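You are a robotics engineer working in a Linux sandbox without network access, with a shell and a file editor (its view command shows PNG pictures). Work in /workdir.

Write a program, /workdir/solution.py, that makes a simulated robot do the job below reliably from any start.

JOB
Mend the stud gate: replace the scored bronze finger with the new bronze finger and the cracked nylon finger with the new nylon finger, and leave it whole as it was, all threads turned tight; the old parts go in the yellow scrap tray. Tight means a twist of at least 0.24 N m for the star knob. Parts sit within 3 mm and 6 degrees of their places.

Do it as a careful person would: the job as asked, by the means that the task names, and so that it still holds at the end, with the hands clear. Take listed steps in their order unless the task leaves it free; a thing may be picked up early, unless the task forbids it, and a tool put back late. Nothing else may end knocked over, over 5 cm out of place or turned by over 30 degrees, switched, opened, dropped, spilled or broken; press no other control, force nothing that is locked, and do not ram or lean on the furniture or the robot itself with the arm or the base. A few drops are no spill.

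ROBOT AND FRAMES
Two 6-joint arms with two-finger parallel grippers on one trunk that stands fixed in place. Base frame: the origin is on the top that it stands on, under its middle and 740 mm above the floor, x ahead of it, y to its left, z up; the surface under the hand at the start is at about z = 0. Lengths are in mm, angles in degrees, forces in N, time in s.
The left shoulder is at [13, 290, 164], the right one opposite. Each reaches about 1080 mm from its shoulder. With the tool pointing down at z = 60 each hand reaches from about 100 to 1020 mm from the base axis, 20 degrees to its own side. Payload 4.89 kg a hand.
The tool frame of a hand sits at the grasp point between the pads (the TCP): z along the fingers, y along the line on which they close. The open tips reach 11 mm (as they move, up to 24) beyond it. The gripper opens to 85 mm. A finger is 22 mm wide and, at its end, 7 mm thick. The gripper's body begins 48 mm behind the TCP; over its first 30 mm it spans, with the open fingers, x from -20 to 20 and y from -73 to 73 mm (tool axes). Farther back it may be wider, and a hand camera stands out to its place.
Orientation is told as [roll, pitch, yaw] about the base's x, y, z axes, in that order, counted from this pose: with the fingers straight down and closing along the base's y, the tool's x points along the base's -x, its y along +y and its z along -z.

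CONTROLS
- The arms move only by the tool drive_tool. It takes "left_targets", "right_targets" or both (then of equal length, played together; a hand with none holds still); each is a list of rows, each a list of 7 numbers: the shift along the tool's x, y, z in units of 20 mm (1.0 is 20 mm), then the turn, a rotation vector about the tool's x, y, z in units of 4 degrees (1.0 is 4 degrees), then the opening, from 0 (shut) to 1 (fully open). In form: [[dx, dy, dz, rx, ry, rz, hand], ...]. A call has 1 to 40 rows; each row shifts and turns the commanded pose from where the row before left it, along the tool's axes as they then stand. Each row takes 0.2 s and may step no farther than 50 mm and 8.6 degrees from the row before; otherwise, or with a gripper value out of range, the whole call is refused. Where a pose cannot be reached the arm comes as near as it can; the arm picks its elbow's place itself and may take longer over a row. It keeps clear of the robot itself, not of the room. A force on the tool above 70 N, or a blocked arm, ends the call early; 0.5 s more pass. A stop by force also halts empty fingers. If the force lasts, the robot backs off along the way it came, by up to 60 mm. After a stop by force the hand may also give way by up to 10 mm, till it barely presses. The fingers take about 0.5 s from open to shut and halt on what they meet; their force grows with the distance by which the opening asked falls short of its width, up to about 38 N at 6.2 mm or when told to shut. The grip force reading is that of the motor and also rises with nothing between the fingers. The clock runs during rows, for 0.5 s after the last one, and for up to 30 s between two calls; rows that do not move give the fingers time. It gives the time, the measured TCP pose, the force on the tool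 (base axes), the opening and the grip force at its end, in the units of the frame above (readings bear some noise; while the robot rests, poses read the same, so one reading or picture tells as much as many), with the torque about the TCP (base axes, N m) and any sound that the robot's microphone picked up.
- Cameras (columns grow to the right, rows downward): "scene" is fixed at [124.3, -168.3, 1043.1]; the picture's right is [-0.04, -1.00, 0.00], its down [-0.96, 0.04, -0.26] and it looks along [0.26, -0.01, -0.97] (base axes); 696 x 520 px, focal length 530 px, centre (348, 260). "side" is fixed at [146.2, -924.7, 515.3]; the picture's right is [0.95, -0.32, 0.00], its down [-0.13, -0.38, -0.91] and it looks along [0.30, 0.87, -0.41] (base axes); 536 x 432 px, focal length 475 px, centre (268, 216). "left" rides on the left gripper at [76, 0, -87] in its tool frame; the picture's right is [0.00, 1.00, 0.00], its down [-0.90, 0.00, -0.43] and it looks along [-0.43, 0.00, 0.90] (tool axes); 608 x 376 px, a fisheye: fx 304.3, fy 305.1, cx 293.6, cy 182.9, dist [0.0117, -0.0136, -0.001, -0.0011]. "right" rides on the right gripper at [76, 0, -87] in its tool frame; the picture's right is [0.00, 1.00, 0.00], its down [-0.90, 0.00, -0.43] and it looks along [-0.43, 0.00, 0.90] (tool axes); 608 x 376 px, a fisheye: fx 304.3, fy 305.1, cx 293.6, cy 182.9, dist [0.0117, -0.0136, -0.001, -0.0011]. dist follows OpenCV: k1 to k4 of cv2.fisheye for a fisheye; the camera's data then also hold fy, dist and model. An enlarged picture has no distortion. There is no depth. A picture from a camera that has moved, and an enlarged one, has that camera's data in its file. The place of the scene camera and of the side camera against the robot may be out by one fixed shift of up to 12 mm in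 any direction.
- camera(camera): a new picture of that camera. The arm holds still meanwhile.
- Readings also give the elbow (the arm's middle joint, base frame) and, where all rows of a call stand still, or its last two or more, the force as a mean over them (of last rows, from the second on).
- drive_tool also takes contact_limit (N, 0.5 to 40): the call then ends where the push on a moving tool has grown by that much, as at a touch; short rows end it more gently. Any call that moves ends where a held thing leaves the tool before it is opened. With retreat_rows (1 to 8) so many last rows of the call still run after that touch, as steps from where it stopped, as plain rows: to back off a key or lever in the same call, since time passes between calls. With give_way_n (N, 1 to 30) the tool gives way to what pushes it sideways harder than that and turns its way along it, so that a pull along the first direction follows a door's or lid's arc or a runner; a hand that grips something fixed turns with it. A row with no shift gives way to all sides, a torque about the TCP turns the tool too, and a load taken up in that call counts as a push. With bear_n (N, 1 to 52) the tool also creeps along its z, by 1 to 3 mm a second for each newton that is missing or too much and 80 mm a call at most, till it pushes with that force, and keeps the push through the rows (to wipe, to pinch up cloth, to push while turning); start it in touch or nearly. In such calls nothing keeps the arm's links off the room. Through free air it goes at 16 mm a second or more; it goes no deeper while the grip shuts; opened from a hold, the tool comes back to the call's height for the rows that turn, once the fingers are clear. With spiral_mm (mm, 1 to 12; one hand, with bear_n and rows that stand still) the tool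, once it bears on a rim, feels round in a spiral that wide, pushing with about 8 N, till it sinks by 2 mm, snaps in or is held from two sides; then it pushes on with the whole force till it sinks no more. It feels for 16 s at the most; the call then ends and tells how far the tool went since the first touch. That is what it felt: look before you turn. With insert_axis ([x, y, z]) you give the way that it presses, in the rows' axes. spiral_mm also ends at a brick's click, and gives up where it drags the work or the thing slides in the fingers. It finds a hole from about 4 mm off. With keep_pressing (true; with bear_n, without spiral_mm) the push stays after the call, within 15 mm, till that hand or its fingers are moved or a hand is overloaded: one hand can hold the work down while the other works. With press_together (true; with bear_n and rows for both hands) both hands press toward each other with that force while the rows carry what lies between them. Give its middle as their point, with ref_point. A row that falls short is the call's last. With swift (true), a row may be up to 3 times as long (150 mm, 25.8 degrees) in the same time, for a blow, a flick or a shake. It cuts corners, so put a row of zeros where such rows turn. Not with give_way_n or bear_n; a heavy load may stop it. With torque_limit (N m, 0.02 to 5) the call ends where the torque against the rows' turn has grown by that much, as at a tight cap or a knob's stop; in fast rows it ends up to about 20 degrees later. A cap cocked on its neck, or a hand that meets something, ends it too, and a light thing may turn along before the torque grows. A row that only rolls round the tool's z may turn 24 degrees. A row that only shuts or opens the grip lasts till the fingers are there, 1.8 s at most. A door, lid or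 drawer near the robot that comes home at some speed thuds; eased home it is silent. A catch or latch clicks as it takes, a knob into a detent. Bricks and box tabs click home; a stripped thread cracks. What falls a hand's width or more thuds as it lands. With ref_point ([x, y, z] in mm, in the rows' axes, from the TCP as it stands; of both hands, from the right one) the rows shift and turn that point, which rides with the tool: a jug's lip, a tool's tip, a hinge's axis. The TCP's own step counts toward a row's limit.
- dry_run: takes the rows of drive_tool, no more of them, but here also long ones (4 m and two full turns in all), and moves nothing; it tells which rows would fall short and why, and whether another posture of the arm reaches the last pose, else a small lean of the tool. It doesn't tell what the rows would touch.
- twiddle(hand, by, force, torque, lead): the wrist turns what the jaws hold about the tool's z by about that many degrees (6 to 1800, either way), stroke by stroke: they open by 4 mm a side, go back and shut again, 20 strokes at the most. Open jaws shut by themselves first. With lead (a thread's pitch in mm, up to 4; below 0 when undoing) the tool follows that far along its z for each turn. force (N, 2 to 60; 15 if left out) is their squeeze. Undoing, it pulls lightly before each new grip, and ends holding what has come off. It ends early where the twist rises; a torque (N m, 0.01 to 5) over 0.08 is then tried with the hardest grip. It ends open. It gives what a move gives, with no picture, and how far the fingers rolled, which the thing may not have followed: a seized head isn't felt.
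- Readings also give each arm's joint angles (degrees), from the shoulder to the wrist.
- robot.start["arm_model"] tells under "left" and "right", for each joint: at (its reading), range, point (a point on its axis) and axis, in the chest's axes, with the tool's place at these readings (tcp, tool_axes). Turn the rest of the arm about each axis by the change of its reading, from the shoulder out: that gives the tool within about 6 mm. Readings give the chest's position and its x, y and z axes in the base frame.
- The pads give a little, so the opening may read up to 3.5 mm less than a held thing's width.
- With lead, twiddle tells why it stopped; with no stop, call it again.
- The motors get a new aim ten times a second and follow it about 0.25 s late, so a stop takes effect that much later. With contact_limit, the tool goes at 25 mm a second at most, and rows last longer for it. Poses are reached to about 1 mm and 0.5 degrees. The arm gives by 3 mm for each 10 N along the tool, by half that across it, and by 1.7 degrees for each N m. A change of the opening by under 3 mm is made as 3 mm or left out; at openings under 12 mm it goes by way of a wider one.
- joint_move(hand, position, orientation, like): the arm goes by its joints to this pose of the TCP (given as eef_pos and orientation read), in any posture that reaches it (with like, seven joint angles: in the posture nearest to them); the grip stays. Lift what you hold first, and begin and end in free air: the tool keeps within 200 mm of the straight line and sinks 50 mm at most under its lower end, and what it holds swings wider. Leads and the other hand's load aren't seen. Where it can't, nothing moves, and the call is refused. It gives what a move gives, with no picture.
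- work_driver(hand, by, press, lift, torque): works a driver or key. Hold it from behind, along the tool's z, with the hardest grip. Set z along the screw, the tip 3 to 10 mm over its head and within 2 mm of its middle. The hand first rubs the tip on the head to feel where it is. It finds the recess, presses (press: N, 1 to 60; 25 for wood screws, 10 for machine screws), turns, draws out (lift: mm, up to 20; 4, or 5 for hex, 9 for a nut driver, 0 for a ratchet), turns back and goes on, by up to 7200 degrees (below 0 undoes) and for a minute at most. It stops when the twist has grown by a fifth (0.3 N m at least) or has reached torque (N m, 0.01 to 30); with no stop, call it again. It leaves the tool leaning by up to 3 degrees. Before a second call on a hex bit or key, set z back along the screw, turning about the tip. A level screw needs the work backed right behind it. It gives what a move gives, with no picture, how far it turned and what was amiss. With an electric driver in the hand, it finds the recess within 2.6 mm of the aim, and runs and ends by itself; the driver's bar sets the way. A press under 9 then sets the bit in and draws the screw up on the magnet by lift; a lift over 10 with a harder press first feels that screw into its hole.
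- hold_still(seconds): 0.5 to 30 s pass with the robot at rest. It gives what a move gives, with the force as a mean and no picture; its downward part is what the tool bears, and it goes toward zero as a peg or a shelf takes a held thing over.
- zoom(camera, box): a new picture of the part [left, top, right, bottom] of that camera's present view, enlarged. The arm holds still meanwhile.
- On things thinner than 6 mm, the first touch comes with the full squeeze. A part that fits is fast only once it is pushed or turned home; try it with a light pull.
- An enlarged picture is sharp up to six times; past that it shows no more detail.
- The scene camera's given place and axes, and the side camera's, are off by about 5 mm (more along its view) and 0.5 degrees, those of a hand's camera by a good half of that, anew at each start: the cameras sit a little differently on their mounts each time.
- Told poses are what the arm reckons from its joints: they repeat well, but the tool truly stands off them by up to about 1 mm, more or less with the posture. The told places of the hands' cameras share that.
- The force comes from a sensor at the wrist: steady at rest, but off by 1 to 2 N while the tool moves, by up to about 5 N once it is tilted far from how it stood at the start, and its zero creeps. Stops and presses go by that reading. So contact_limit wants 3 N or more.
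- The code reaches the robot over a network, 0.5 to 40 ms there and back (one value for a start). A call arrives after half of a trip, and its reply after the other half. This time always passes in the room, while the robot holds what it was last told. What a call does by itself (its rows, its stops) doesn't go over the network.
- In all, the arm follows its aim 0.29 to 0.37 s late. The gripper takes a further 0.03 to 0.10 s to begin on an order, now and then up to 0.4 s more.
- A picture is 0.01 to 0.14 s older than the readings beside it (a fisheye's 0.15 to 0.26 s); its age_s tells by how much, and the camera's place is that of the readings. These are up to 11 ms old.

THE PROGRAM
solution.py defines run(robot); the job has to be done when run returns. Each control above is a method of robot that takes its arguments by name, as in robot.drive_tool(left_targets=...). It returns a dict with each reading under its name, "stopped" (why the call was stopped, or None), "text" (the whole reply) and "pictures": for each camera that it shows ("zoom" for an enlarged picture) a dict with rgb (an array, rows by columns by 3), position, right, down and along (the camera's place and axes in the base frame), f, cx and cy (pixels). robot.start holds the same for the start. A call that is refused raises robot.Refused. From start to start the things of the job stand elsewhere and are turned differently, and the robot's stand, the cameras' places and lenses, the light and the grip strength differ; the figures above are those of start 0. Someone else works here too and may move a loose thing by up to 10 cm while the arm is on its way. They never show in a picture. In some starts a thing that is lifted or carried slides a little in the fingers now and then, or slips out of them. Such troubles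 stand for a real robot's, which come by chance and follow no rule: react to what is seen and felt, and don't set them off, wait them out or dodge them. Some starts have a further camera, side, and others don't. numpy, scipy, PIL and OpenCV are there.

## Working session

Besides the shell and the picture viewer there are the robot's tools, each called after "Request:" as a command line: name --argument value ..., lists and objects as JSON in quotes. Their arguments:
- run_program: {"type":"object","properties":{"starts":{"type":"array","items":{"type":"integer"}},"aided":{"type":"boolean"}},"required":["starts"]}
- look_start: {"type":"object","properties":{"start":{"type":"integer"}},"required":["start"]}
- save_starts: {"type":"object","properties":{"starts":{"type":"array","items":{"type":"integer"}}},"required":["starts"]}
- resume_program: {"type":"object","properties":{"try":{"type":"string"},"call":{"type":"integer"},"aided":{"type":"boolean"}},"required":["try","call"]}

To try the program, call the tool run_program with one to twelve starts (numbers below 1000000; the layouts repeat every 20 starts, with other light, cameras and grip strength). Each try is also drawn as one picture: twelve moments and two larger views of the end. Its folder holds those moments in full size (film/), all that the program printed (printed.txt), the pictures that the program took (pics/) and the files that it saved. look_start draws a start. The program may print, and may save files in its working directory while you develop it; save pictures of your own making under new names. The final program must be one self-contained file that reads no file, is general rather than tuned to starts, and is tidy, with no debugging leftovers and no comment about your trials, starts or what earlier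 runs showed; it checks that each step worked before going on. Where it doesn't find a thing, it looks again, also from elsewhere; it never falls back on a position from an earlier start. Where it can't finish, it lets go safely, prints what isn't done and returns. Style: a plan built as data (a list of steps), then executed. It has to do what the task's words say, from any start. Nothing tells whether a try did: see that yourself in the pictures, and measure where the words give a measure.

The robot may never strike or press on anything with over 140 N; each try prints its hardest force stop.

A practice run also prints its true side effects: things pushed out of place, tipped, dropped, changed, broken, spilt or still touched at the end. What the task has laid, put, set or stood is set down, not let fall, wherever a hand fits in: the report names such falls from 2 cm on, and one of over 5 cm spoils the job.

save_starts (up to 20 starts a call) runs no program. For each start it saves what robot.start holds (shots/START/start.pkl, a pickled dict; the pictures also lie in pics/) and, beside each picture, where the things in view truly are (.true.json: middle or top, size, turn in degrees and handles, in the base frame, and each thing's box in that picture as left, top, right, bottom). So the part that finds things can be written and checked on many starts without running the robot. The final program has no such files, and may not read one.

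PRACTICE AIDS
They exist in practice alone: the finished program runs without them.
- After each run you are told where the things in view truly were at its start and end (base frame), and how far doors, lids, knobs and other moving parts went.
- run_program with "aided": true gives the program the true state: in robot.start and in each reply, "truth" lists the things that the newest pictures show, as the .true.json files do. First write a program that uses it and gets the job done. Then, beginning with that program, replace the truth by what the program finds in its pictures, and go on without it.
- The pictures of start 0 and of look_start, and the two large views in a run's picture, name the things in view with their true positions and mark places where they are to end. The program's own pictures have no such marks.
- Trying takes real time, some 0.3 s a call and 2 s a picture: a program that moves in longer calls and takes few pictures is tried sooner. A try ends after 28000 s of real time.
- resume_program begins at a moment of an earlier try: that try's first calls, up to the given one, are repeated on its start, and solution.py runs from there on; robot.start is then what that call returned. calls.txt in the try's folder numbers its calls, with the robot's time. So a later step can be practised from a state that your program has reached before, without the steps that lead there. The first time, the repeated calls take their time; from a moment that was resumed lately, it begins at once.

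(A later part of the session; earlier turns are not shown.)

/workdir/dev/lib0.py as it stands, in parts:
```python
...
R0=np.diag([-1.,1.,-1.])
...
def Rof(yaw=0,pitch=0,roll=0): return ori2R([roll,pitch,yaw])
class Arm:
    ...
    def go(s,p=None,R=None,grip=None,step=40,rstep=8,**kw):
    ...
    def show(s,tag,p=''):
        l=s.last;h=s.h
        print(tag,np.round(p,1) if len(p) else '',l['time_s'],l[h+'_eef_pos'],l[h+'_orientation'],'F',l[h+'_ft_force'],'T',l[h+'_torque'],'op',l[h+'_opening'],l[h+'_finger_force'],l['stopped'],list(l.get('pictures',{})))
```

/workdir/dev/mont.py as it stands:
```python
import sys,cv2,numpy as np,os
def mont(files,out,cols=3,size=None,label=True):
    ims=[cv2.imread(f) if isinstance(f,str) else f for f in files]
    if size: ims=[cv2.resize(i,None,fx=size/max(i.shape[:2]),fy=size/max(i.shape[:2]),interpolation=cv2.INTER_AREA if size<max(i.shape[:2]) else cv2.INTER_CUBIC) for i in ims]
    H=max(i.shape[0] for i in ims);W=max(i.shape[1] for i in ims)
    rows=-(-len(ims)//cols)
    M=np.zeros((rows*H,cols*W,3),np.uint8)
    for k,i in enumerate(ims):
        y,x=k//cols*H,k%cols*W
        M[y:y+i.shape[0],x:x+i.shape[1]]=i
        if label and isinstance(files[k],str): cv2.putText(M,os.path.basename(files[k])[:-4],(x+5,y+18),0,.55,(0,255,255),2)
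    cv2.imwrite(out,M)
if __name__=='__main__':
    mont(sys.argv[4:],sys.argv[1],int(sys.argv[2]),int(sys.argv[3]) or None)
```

View /workdir/view/a.png

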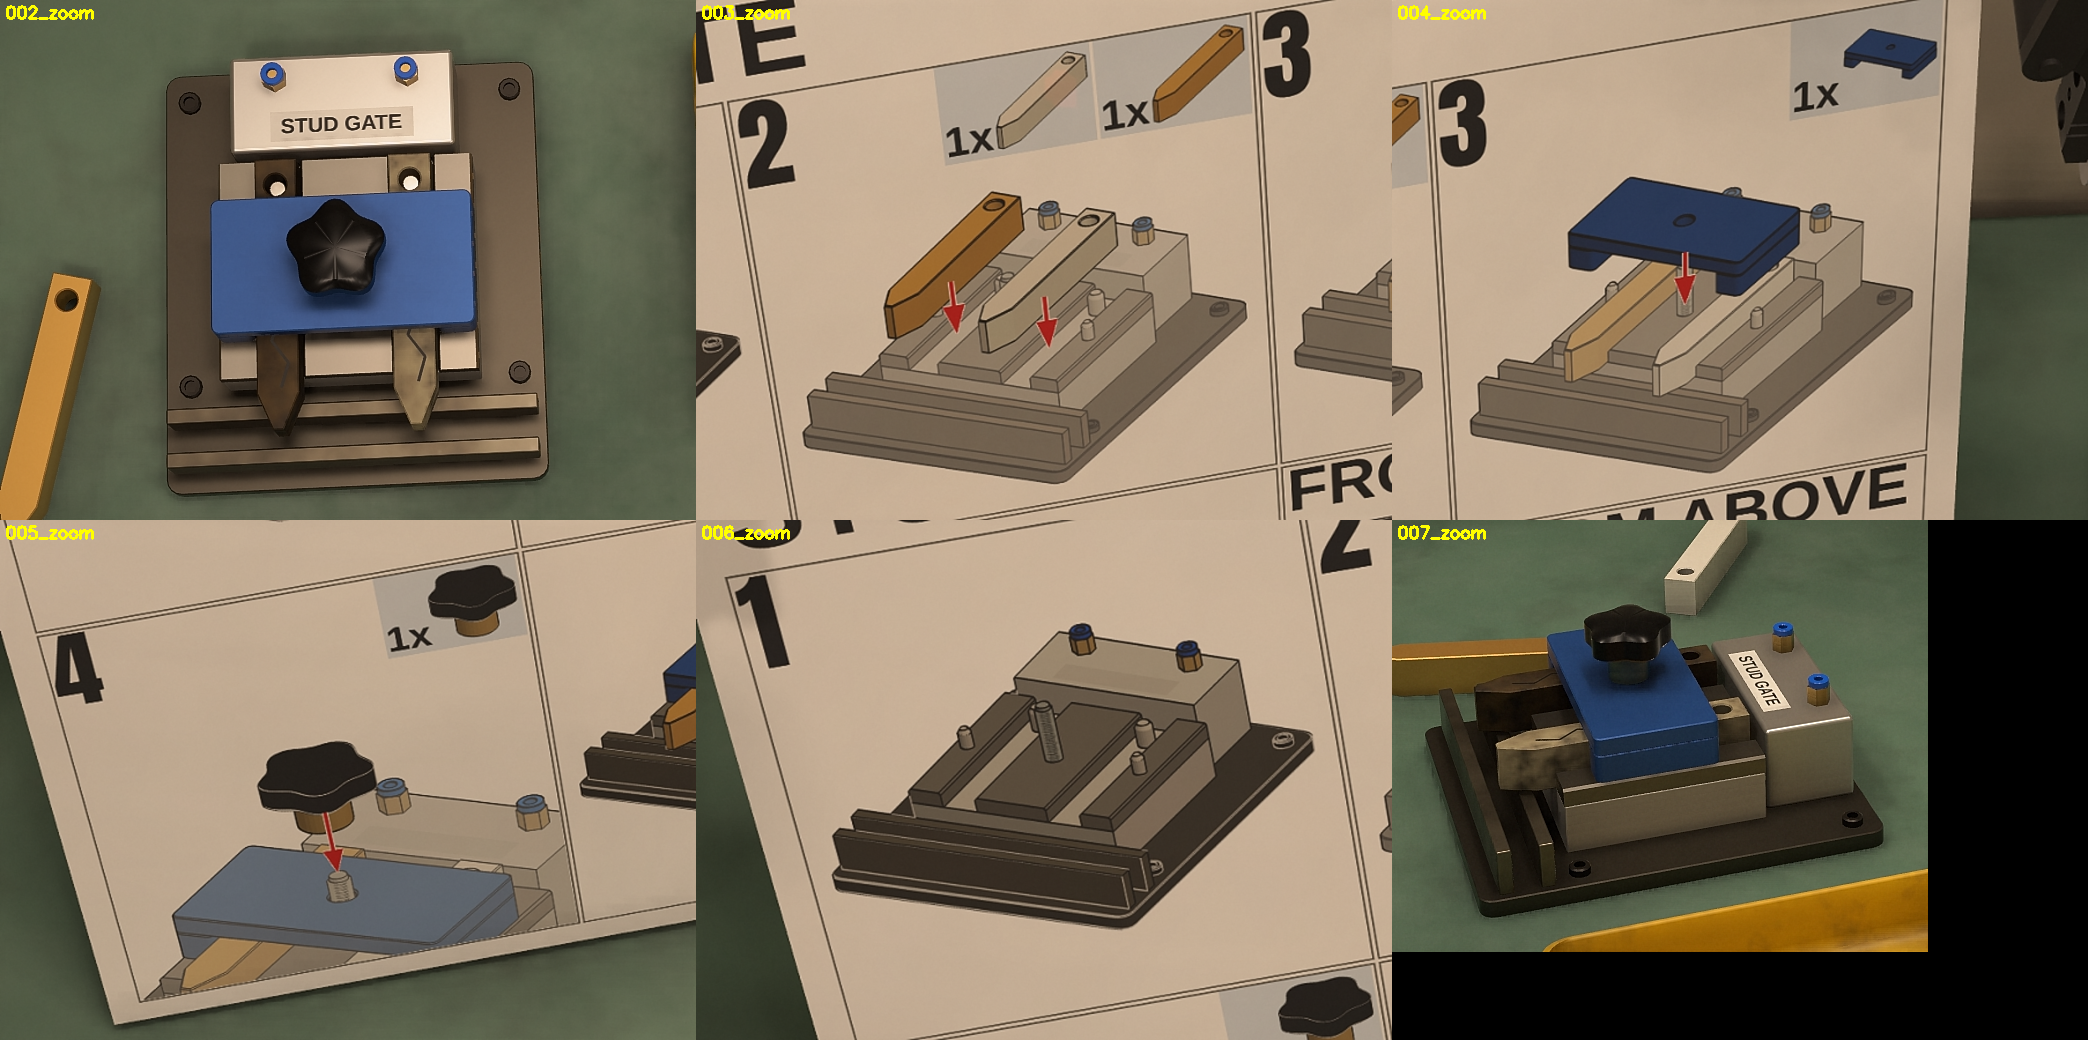

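View /workdir/view/b.png

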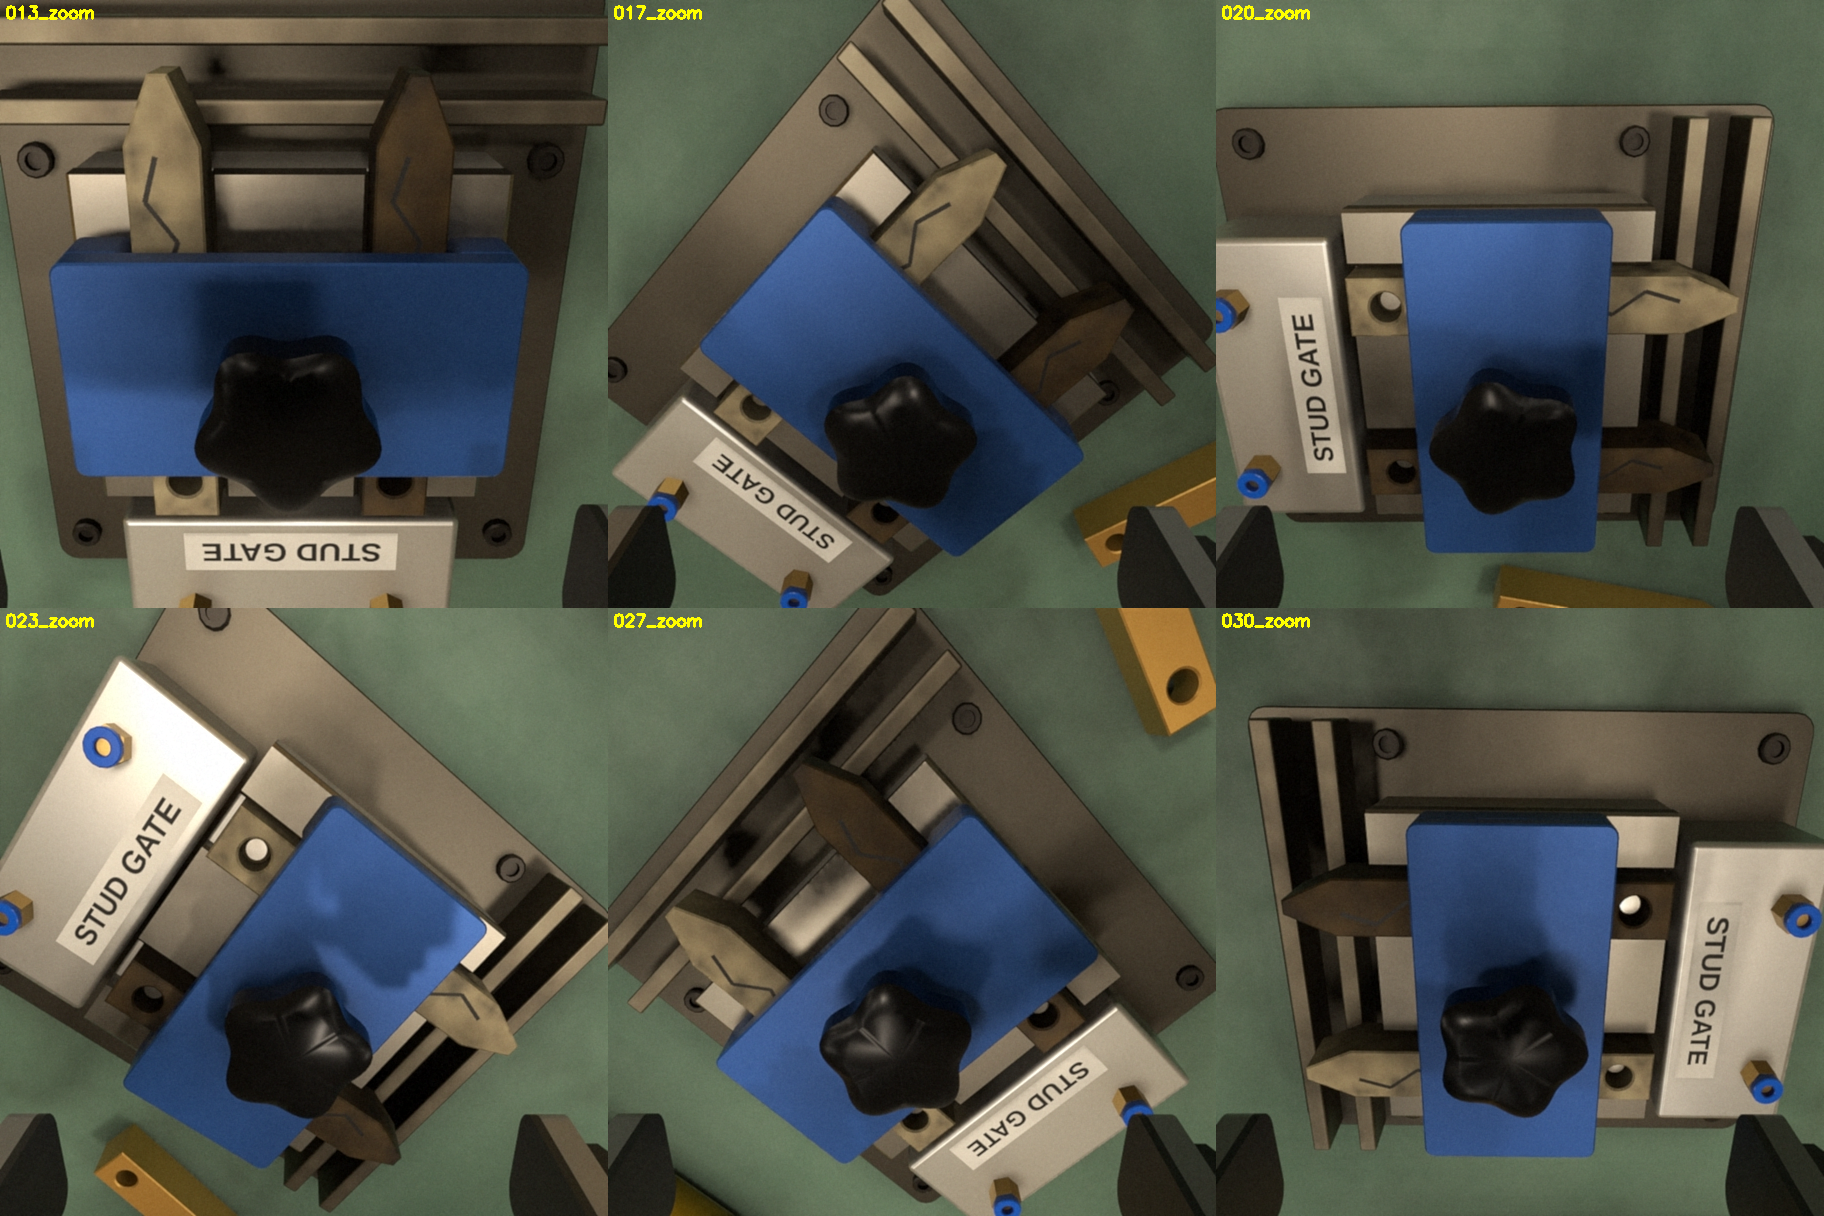

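View /workdir/view/c.png

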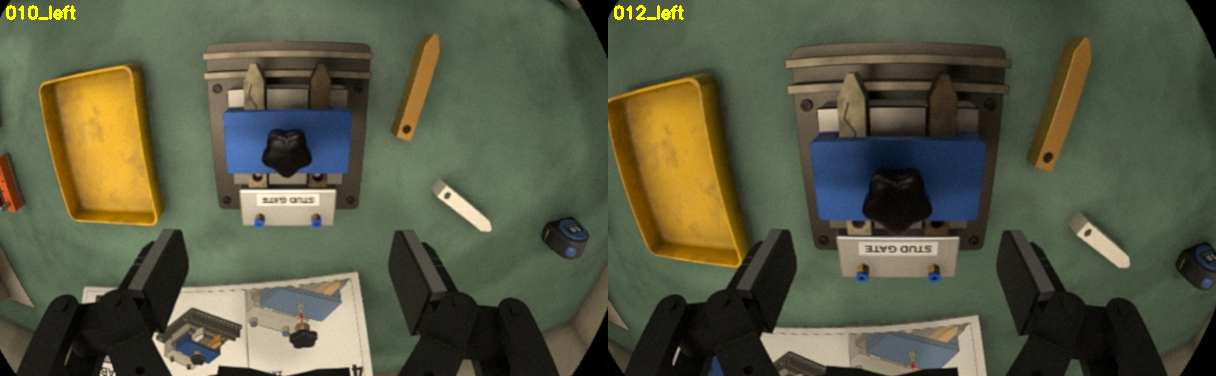

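```bash
cd /workdir && cat dev/lib0.py > solution.py; cat >> solution.py <<'EOF'
def short(r): 
    print('  TEXT:',[l for l in r['text'].split('\n') if not l.startswith(('left_','right_','chest','time_s'))])
def run(robot):
    a=Arm(robot,'left')
    a.go([450,80,320])
    a.go([330,-80,130],grip=0.6)
    a.go([330,-80,87])
    for g in (0.5,0.45,0.42,0.3):
        a.go(grip=g)
    robot.zoom(camera='side',box=[170,190,280,300])
    robot.camera(camera='left')
    for i in range(6):
        a.last=robot.twiddle(hand='left',by=-720,force=20,torque=1.0,lead=-1.25); a.show('tw'); short(a.last)
        r=robot.zoom(camera='side',box=[170,190,280,300])
        print([t for t in r['truth'] if 'knob' in t['name']] if isinstance(r['truth'],list) else r['truth'])
        if a.last['left_finger_force']>5: break
EOF
```

```text
(no output)
```

Request:
run_program --starts '[0]' --aided true

```text
start 0: the program ran to its end; ended at 202 s after 15 calls; force stops 0; side effects: gate knob is still touched; picture: runs/003_start0/film.png
truly, at the start (base frame, mm): new bronze finger middle [286.0, 42.0, 10.0], turned -103.0 degrees; new nylon finger middle [421.0, 129.0, 10.0], turned 147.0 degrees; gate cover middle [330.0, -80.0, 48.0], turned -90.0 degrees; star knob middle [330.0, -80.0, 72.0], turned -90.0 degrees; scored bronze finger middle [320.0, -54.0, 40.0], turned -90.0 degrees; cracked nylon finger middle [320.0, -106.0, 40.0], turned -90.0 degrees; gate scrap top [345.0, -285.0, 4.0], turned -90.0 degrees; stud gate leaflet middle [639.0, -188.0, 133.0], turned -82.0 degrees; orange valve middle [385.0, -485.0, 24.0], turned -89.0 degrees; tape measure middle [470.0, 343.0, 33.0], turned -85.0 degrees; red valve middle [385.0, -543.0,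 24.0], turned -87.0 degrees; yellow valve middle [385.0, -601.0, 24.0], turned -85.0 degrees; yellow scrap tray middle [345.0, -285.0, 15.0], turned -90.0 degrees; valve island leaflet middle [584.0, -830.0, 133.0], turned -90.0 degrees
truly, at the end (base frame, mm): new bronze finger middle [286.0, 42.0, 10.0], turned -103.0 degrees; new nylon finger middle [421.0, 129.0, 10.0], turned 147.0 degrees; gate cover middle [330.0, -80.0, 48.0], turned -90.0 degrees; star knob middle [330.0, -80.0, 84.0], turned -89.0 degrees; scored bronze finger middle [320.0, -54.0, 40.0], turned -90.0 degrees; cracked nylon finger middle [320.0, -106.0, 40.0], turned -90.0 degrees; gate scrap top [345.0, -285.0, 4.0], turned -90.0 degrees; yellow scrap tray middle [345.0, -285.0, 15.0], turned -90.0 degrees; stud gate leaflet middle [639.0, -188.0, 133.0], turned -82.0 degrees; torch middle [130.0, 183.0, 22.0], turned -100.0 degrees; orange valve middle [385.0, -485.0, 24.0], turned -89.0 degrees; red valve middle [385.0, -543.0, 24.0], turned -87.0 degrees; yellow valve middle [385.0, -601.0, 24.0], turned -85.0 degrees; white valve middle [263.0, -485.0, 24.0], turned -95.0 degrees; valve island leaflet middle [584.0, -830.0, 133.0], turned -90.0 degrees
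go [450.  80. 320.] 1.5 [450.0, 79.6, 319.8] [0.0, -0.2, 0.0] F [-0.1, 0.0, -0.6] T [0.01, -0.02, 0.01] op 85.2 0.0 None []
go [330. -80. 130.] 3.6 [329.2, -80.0, 129.9] [0.1, -0.2, 0.0] F [0.4, -0.5, -0.5] T [0.07, 0.06, 0.01] op 51.1 0.0 None []
go [330. -80.  87.] 4.7 [330.1, -79.9, 87.7] [0.0, -0.1, 0.0] F [-0.1, 0.3, -1.0] T [-0.06, -0.04, 0.02] op 51.1 0.0 None []
go [330.1 -79.9  87.7] 5.8 [330.1, -79.9, 87.6] [0.0, -0.1, 0.0] F [0.0, 0.3, -0.7] T [-0.06, -0.02, 0.02] op 42.5 0.1 None []
go [330.1 -79.9  87.6] 7.3 [330.1, -79.9, 87.6] [0.0, -0.1, 0.0] F [-0.3, 0.3, -1.0] T [-0.04, -0.06, 0.03] op 38.4 0.0 None []
go [330.1 -79.9  87.6] 8.8 [330.1, -80.0, 87.6] [-0.1, -0.1, 0.0] F [0.0, 0.1, -0.7] T [-0.1, -0.03, 0.03] op 36.0 0.9 None []
go [330.1 -80.   87.6] 9.9 [330.1, -80.0, 87.8] [-0.1, -0.1, 0.0] F [-1.2, 1.1, 0.7] T [-0.26, 0.03, 0.0] op 35.5 32.0 None []
tw  73.9 [330.1, -80.1, 90.4] [-0.7, 0.1, 0.1] F [0.5, 0.6, -1.3] T [-0.08, 0.06, 0.02] op 52.1 0.0 None []
  TEXT: ['fingers rolled: -720.0', 'strokes: 6']
[{'name': 'star knob', 'centre': [330.0, -80.0, 74.0], 'size': [36.0, 34.0, 26.0], 'yaw': -90.0, 'tilt': 0, 'foot_top_z': [61.0, 87.0]}]
tw  138.7 [329.7, -79.9, 93.0] [-1.0, -0.5, -0.2] F [0.5, -0.3, -0.8] T [0.04, 0.05, 0.0] op 52.1 0.0 None []
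  TEXT: ['fingers rolled: -720.0', 'strokes: 6']
[{'name': 'star knob', 'centre': [330.0, -80.0, 77.0], 'size': [36.0, 34.0, 26.0], 'yaw': -90.0, 'tilt': 0, 'foot_top_z': [64.0, 90.0]}]
tw  201.6 [329.6, -79.6, 100.3] [-1.2, -0.7, -0.8] F [-0.1, -0.4, -1.8] T [0.06, -0.03, 0.02] op 35.5 38.0 it has come off its thread and is still held []
  TEXT: ['fingers rolled: -720.0', 'strokes: 6', 'stopped: it has come off its thread and is still held']
[{'name': 'star knob', 'centre': [330.0, -80.0, 84.0], 'size': [36.0, 34.0, 26.0], 'yaw': -89.0, 'tilt': 1, 'foot_top_z': [71.0, 97.0]}]
```

```bash
cd /workdir && cat runs/003_start0/calls.txt; cat dev/lib0.py > solution.py; cat >> solution.py <<'EOF'
def short(r): 
    print('  TEXT:',[l for l in r['text'].split('\n') if not l.startswith(('left_','right_','chest','time_s'))])
def tr(r,key):
    print('  TRUTH',[(t['name'],t['centre'],t['yaw'],t['tilt'],t['foot_top_z']) for t in r['truth'] if key in t['name'] and 'centre' in t])
def run(robot):
    a=Arm(robot,'left')
    a.last=robot.hold_still(seconds=0.5); a.grip=0
    a.go([330,-80,115],Rof(0),step=10)
    r=robot.zoom(camera='side',box=[170,170,280,280]); tr(r,'knob')
    r=robot.zoom(camera='left',box=[230,150,360,290])
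    a.go([200,0,115]); a.go([200,0,40])
    a.go([200,0,20],contact_limit=4,step=3); short(a.last)
    a.go(grip=0.65); a.go(p=[200,0,100]); r=robot.camera(camera='scene'); tr(r,'knob')
    r=robot.zoom(camera='left',box=[230,100,360,240])
    a.go([200,0,130],grip=1)
    a.go([330,-80,130],Rof(90)); robot.zoom(camera='left',box=[170,30,420,260]); robot.zoom(camera='side',box=[170,200,280,310])
    a.go([330,-80,63],grip=0.85)
    a.go(grip=0.0); a.go()
    robot.zoom(camera='side',box=[170,200,280,310]); robot.camera(camera='left')
    a.go([330,-80,85],step=4); a.go([330,-80,115],step=10);r=robot.zoom(camera='side',box=[170,180,280,290]);tr(r,'cover')
    a.go([170,-120,115]);a.go([170,-120,35]); a.go([170,-120,15],contact_limit=5,step=3); short(a.last)
    a.go(grip=0.85); a.go([170,-120,130]); r=robot.camera(camera='scene'); tr(r,'cover')
    a.go([330,-80,110],Rof(0),grip=1)
    for yaw in (0,90,-90):
        a.go([330,-80,100],Rof(yaw)); r=robot.zoom(camera='left',box=[160,30,430,290])
    a.go([400,100,250],Rof(0))
    robot.zoom(camera='scene',box=[240,245,356,350]);robot.zoom(camera='side',box=[170,215,280,305])
EOF
```

```text
1 1.5 s drive_tool
2 3.6 s drive_tool
3 4.7 s drive_tool
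4 5.8 s drive_tool
5 7.3 s drive_tool
6 8.8 s drive_tool
7 9.9 s drive_tool
8 9.9 s zoom
9 9.9 s camera
10 73.9 s twiddle
11 73.9 s zoom
12 138.7 s twiddle
13 138.7 s zoom
14 201.6 s twiddle
15 201.6 s zoom
```

Request:
resume_program --try "runs/003_start0" --call 15 --aided true

```text
start 0: the program ran to its end; ended at 242 s after 39 calls; force stops 0; side effects: none; picture: runs/004_start0/film.png
truly, at the start (base frame, mm): new bronze finger middle [286.0, 42.0, 10.0], turned -103.0 degrees; new nylon finger middle [421.0, 129.0, 10.0], turned 147.0 degrees; gate cover middle [330.0, -80.0, 48.0], turned -90.0 degrees; star knob middle [330.0, -80.0, 72.0], turned -90.0 degrees; scored bronze finger middle [320.0, -54.0, 40.0], turned -90.0 degrees; cracked nylon finger middle [320.0, -106.0, 40.0], turned -90.0 degrees; gate scrap top [345.0, -285.0, 4.0], turned -90.0 degrees; stud gate leaflet middle [639.0, -188.0, 133.0], turned -82.0 degrees; orange valve middle [385.0, -485.0, 24.0], turned -89.0 degrees; tape measure middle [470.0, 343.0, 33.0], turned -85.0 degrees; red valve middle [385.0, -543.0, 24.0], turned -87.0 degrees; yellow valve middle [385.0, -601.0, 24.0], turned -85.0 degrees; yellow scrap tray middle [345.0, -285.0, 15.0], turned -90.0 degrees; valve island leaflet middle [584.0, -830.0, 133.0], turned -90.0 degrees
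truly, at the end (base frame, mm): new bronze finger middle [286.0, 42.0, 10.0], turned -103.0 degrees; new nylon finger middle [421.0, 129.0, 10.0], turned 147.0 degrees; gate cover middle [170.0, -120.0, 10.0], turned -90.0 degrees; star knob middle [200.0, 0.0, 13.0], turned -81.0 degrees; scored bronze finger middle [320.0, -54.0, 40.0], turned -90.0 degrees; cracked nylon finger middle [320.0, -106.0, 40.0], turned -90.0 degrees; gate scrap top [345.0, -285.0, 4.0], turned -90.0 degrees; tape measure middle [470.0, 343.0, 33.0], turned -85.0 degrees; stud gate leaflet middle [639.0, -188.0, 133.0], turned -82.0 degrees; torch middle [130.0, 183.0, 22.0], turned -100.0 degrees; orange valve middle [385.0, -485.0, 24.0], turned -89.0 degrees; red valve middle [385.0, -543.0, 24.0], turned -87.0 degrees; yellow valve middle [385.0, -601.0, 24.0], turned -85.0 degrees; yellow scrap tray middle [345.0, -285.0, 15.0], turned -90.0 degrees; valve island leaflet middle [584.0, -830.0, 133.0], turned -90.0 degrees
02, 0.01] op 85.2 0.1 None []
go [330. -80.  63.] 216.0 [330.1, -80.4, 62.7] [0.3, -0.1, 89.7] F [0.1, 0.2, -0.7] T [-0.02, 0.02, 0.02] op 72.5 0.1 None []
go [330.1 -80.4  62.7] 217.7 [329.9, -80.3, 63.1] [0.3, -0.1, 89.8] F [-0.5, 0.4, -0.5] T [-0.08, -0.06, 0.01] op 51.6 37.6 None []
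go [329.9 -80.3  63.1] 218.6 [329.9, -80.3, 63.1] [0.3, 0.0, 89.8] F [0.2, 0.2, -0.2] T [0.12, -0.01, 0.03] op 51.6 37.7 None []
go [330. -80.  85.] 220.5 [329.7, -80.2, 85.2] [0.3, -0.1, 89.8] F [-0.4, 0.2, -3.1] T [-0.04, -0.07, 0.01] op 51.6 37.4 None []
go [330. -80. 115.] 221.8 [329.7, -79.6, 114.8] [0.3, -0.1, 89.8] F [-0.5, 0.0, -3.1] T [0.0, -0.07, 0.01] op 51.6 37.7 None []
  TRUTH [('gate cover', [330.0, -79.0, 100.0], -90.0, 0, [90.0, 110.0])]
go [ 170. -120.  115.] 223.5 [170.6, -119.5, 115.0] [0.3, -0.1, 89.8] F [0.4, 0.3, -2.5] T [-0.03, 0.05, 0.01] op 51.6 37.8 None []
go [ 170. -120.   35.] 224.8 [170.2, -120.1, 34.8] [0.3, -0.1, 89.8] F [0.7, 0.4, -2.4] T [-0.06, 0.08, 0.03] op 51.6 38.1 None []
go [ 170. -120.   15.] 226.3 [170.2, -120.8, 28.7] [0.2, 0.0, 89.8] F [0.4, -0.2, -0.8] T [0.02, 0.01, 0.01] op 51.6 37.8 stopped in row 5 (left hand): the force on the tool changed by as much as was asked; the commanded pose now lies on the row's line, as far along as the tool got []
  TEXT: ["left joints allow a turn about the tool's z of: [330.0, -20.0]", "stopped in row 5 (left hand): the force on the tool changed by as much as was asked; the commanded pose now lies on the row's line, as far along as the tool got"]
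go [ 170.2 -120.8   28.7] 227.3 [170.2, -120.7, 28.7] [0.2, -0.1, 89.8] F [0.4, 0.1, -0.8] T [0.0, 0.03, 0.02] op 72.7 0.0 None []
go [ 170. -120.  130.] 228.6 [169.7, -119.8, 129.8] [0.2, 0.0, 89.8] F [0.1, 1.1, -1.0] T [-0.15, -0.01, 0.01] op 72.7 0.0 None []
  TRUTH [('gate cover', [170.0, -120.0, 10.0], -90.0, 0, [0.0, 21.0])]
go [330. -80. 110.] 231.7 [330.5, -79.4, 111.2] [0.1, 0.2, -0.1] F [0.6, 0.1, -1.0] T [0.0, 0.07, 0.02] op 84.7 0.1 None []
go [330. -80. 100.] 232.6 [329.9, -80.1, 99.6] [0.1, -0.3, -0.1] F [0.0, 0.6, -0.6] T [-0.07, -0.01, 0.01] op 84.7 0.0 None []
go [330. -80. 100.] 235.7 [330.1, -80.2, 99.2] [0.1, 0.1, 90.5] F [0.0, 0.3, -0.9] T [-0.02, -0.01, 0.01] op 84.7 0.0 None []
go [330. -80. 100.] 237.6 [330.8, -78.9, 99.4] [0.1, 0.1, 127.7] F [0.0, 0.3, -1.7] T [-0.05, -0.02, 0.02] op 84.7 0.1 None []
go [400. 100. 250.] 241.5 [400.5, 100.4, 248.5] [-0.4, 0.2, 0.1] F [-0.2, 0.1, -1.6] T [-0.02, -0.06, 0.01] op 84.7 0.2 None []
```

```bash
cd /workdir && head -16 runs/004_start0/printed.txt | cut -c1-220; P=runs/004_start0/pics; ls $P/*.png; python3 dev/mont.py view/a.png 4 480 $P/0[1-4]*_zoom.png
```

```text
go [330. -80. 115.] 203.7 [329.7, -79.7, 115.1] [0.0, -0.1, -0.2] F [0.0, 0.1, -1.5] T [-0.03, -0.03, 0.02] op 35.5 37.9 None []
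  TRUTH [('star knob', [330.0, -80.0, 99.0], -88.0, 1, [85.0, 112.0])]
go [200.   0. 115.] 205.2 [199.4, -0.5, 115.3] [0.0, -0.1, -0.2] F [-0.1, -0.1, -1.2] T [0.03, -0.03, 0.01] op 35.3 35.7 None []
go [200.   0.  40.] 206.3 [199.9, 0.4, 40.4] [-0.1, -0.1, -0.2] F [0.2, 0.4, -1.5] T [-0.04, -0.01, 0.03] op 35.3 35.8 None []
go [200.   0.  20.] 208.0 [200.0, -0.2, 29.6] [-0.1, -0.1, -0.2] F [0.6, -0.5, 0.2] T [0.03, 0.01, 0.01] op 35.3 35.7 stopped in row 6 (left hand): the force on the tool changed by as much as was asked; the commanded pos
  TEXT: ["left joints allow a turn about the tool's z of: [230.0, -120.0]", "stopped in row 6 (left hand): the force on the tool changed by as much as was asked; the commanded pose now lies on the row's line, as far alon
go [200.   -0.2  29.6] 209.1 [200.0, -0.2, 29.5] [-0.1, -0.1, -0.2] F [0.3, -0.2, -0.7] T [0.02, 0.03, 0.0] op 55.7 0.0 None []
go [200.   0. 100.] 210.2 [199.9, -0.6, 100.3] [-0.1, -0.2, -0.2] F [0.3, 0.2, -1.1] T [-0.02, 0.02, -0.01] op 55.7 0.0 None []
  TRUTH [('star knob', [200.0, 0.0, 13.0], -81.0, 0, [0.0, 26.0])]
go [200.   0. 130.] 211.8 [200.9, 0.3, 129.7] [-0.1, -0.1, 0.3] F [0.2, 0.5, -1.7] T [-0.07, 0.0, 0.01] op 85.2 0.0 None []
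go [330. -80. 130.] 214.8 [328.9, -80.5, 129.3] [0.0, -0.3, 89.7] F [0.0, 0.6, -0.5] T [-0.09, -0.02, 0.01] op 85.2 0.1 None []
go [330. -80.  63.] 216.0 [330.1, -80.4, 62.7] [0.3, -0.1, 89.7] F [0.1, 0.2, -0.7] T [-0.02, 0.02, 0.02] op 72.5 0.1 None []
go [330.1 -80.4  62.7] 217.7 [329.9, -80.3, 63.1] [0.3, -0.1, 89.8] F [-0.5, 0.4, -0.5] T [-0.08, -0.06, 0.01] op 51.6 37.6 None []
go [329.9 -80.3  63.1] 218.6 [329.9, -80.3, 63.1] [0.3, 0.0, 89.8] F [0.2, 0.2, -0.2] T [0.12, -0.01, 0.03] op 51.6 37.7 None []
go [330. -80.  85.] 220.5 [329.7, -80.2, 85.2] [0.3, -0.1, 89.8] F [-0.4, 0.2, -3.1] T [-0.04, -0.07, 0.01] op 51.6 37.4 None []
go [330. -80. 115.] 221.8 [329.7, -79.6, 114.8] [0.3, -0.1, 89.8] F [-0.5, 0.0, -3.1] T [0.0, -0.07, 0.01] op 51.6 37.7 None []
runs/004_start0/pics/020_zoom.png
runs/004_start0/pics/023_zoom.png
runs/004_start0/pics/024_zoom.png
runs/004_start0/pics/030_scene.png
runs/004_start0/pics/031_zoom.png
runs/004_start0/pics/034_zoom.png
runs/004_start0/pics/035_zoom.png
runs/004_start0/pics/039_zoom.png
runs/004_start0/pics/040_left.png
runs/004_start0/pics/044_zoom.png
runs/004_start0/pics/050_scene.png
runs/004_start0/pics/053_zoom.png
runs/004_start0/pics/055_zoom.png
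runs/004_start0/pics/057_zoom.png
runs/004_start0/pics/060_zoom.png
runs/004_start0/pics/061_zoom.png
```

View /workdir/view/a.png

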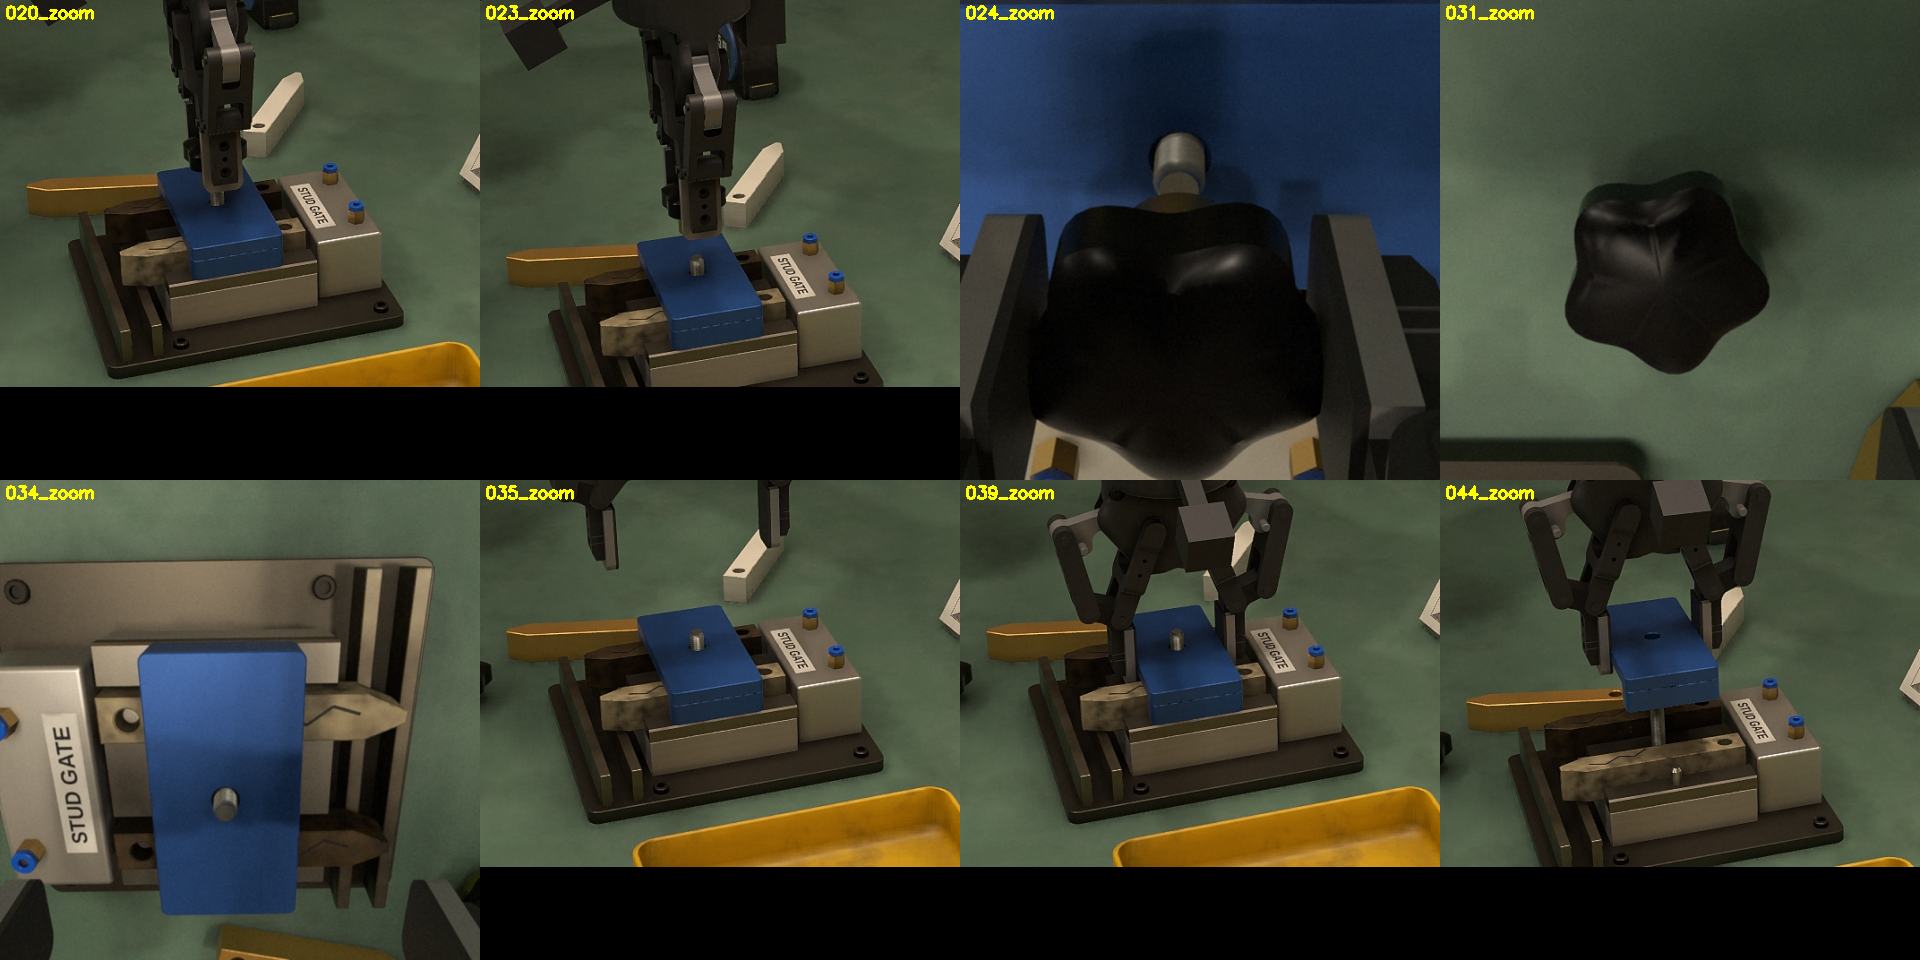

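```bash
cd /workdir && P=runs/004_start0/pics; python3 dev/mont.py view/a.png 3 0 $P/0[5-6]*_zoom.png $P/040_left.png
```

```text
(no output)
```

View /workdir/view/a.png

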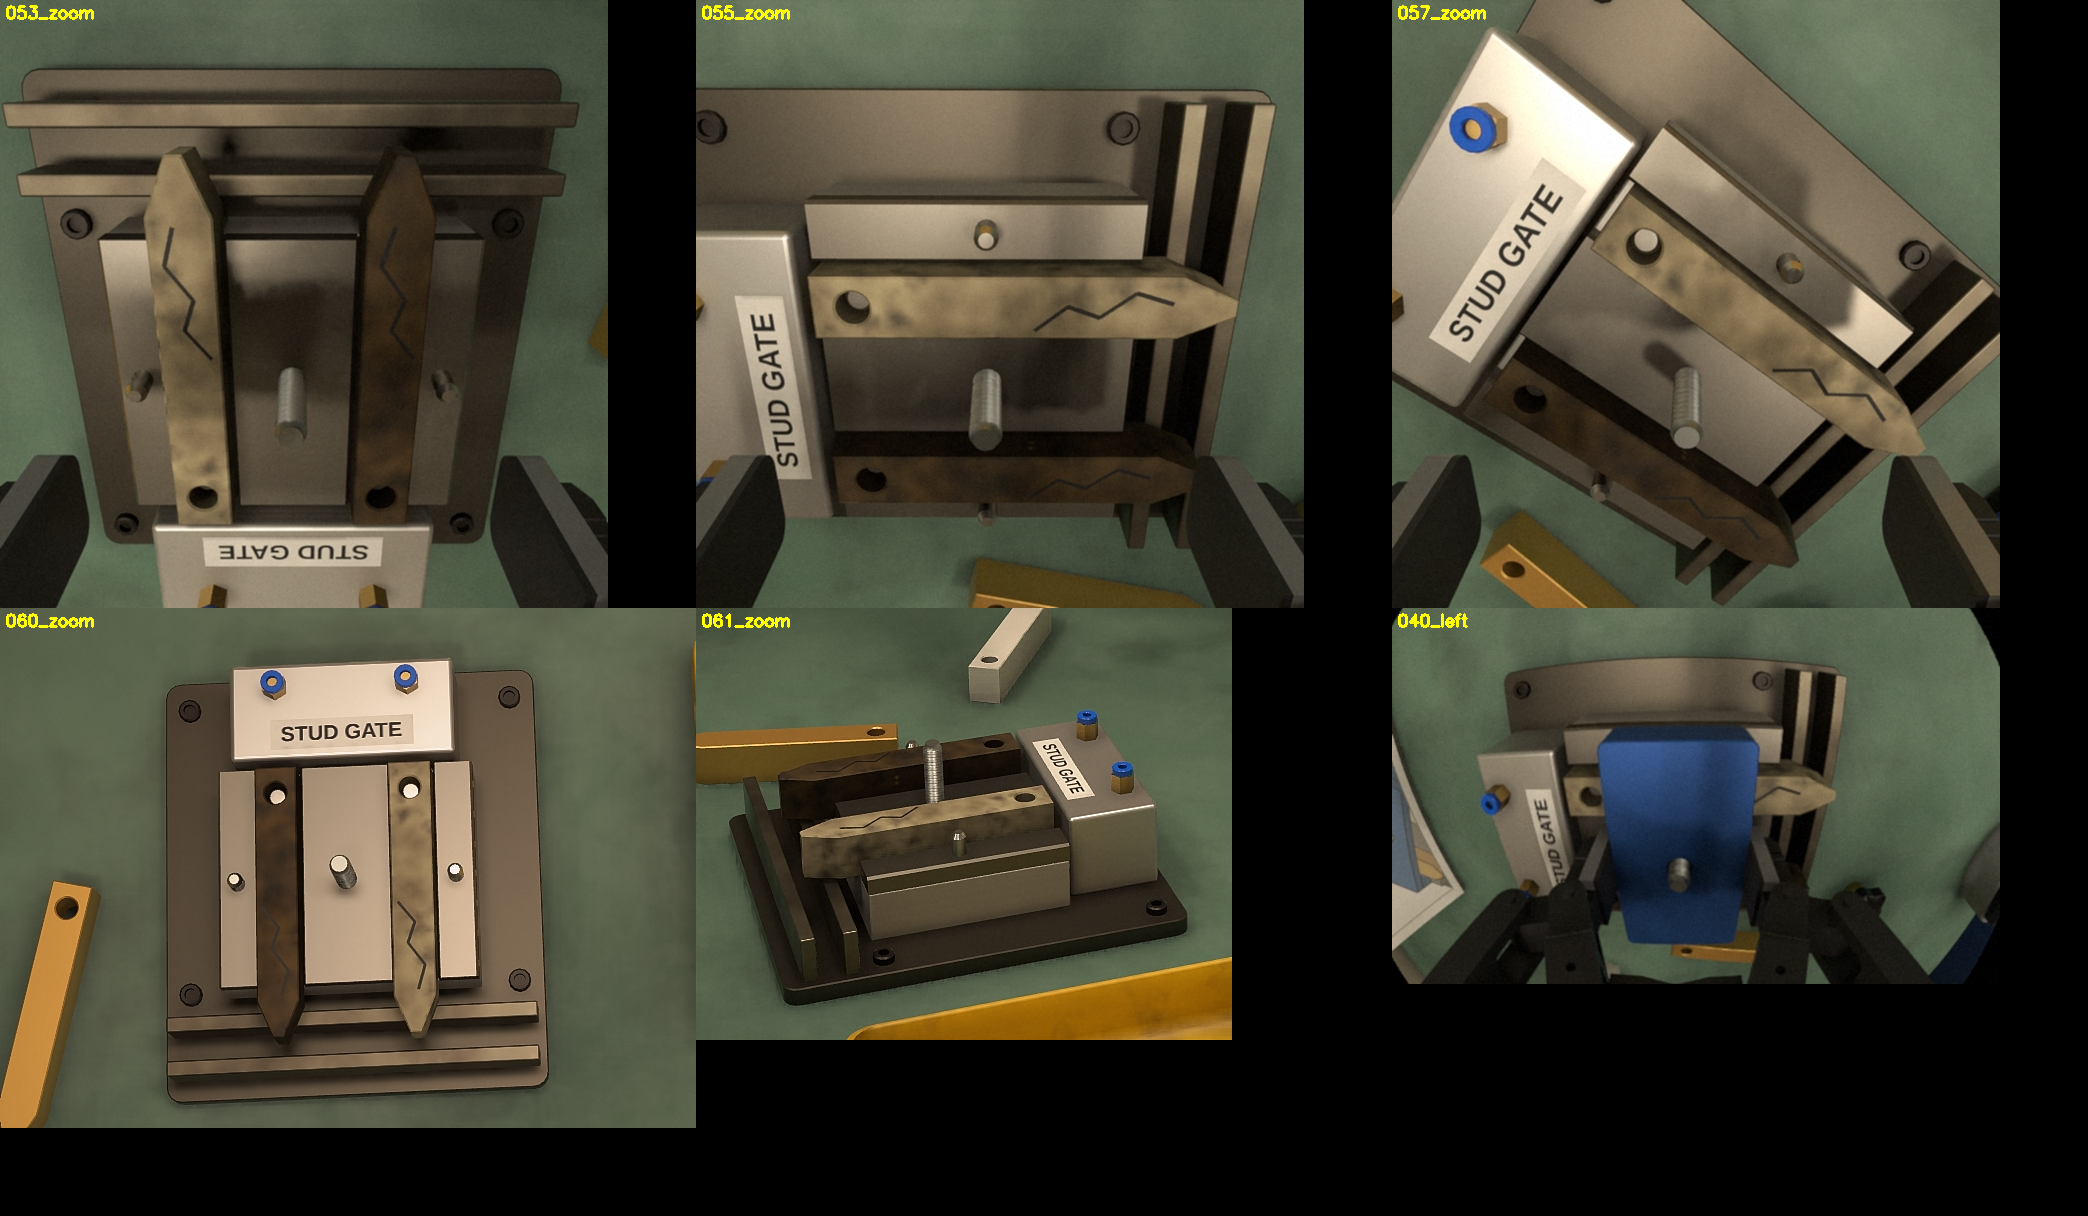

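```bash
cd /workdir && cat dev/lib0.py > solution.py; cat >> solution.py <<'EOF'
def run(robot):
    a=Arm(robot,'left')
    a.go([450,80,320]); a.go([330,-80,160])
    p=a.p.copy()
    def step(d,n=1,still=0):
        nonlocal p
        d=np.array(d,float); p=p+d
        dt=R0.T@d/n/20
        a.last=robot.drive_tool(left_targets=[[*map(float,dt),0,0,0,1]]*n+[[0,0,0,0,0,0,1]]*still)
        print(d,n,still,'err',np.round(a.p-p,1),a.last['left_orientation'],a.last['left_ft_force'])
    for d,n in (([40,0,0],1),([0,0,0],1),([0,0,0],1),([-40,0,0],1),([0,0,0],1),([0,40,0],4),([0,0,0],1),([0,-40,0],4),([0,0,-30],6),([0,0,0],1),([0,0,30],6)):
        step(d,n)
    for ax in range(3):
        for s in (1,1,1,1,-1,-1,-1,-1):
            d=np.zeros(3); d[ax]=.3*s; step(d)
    for k in range(6):
        step([60,50,30],2,2); step([-60,-50,-30],2,2)
    print(robot.dry_run(left_targets=[[0,-15,4,0,0,0,1]])['text'])
    print(robot.dry_run(left_targets=[[0,-22,4,0,0,0,1]])['text'])
EOF
```

```text
(no output)
```

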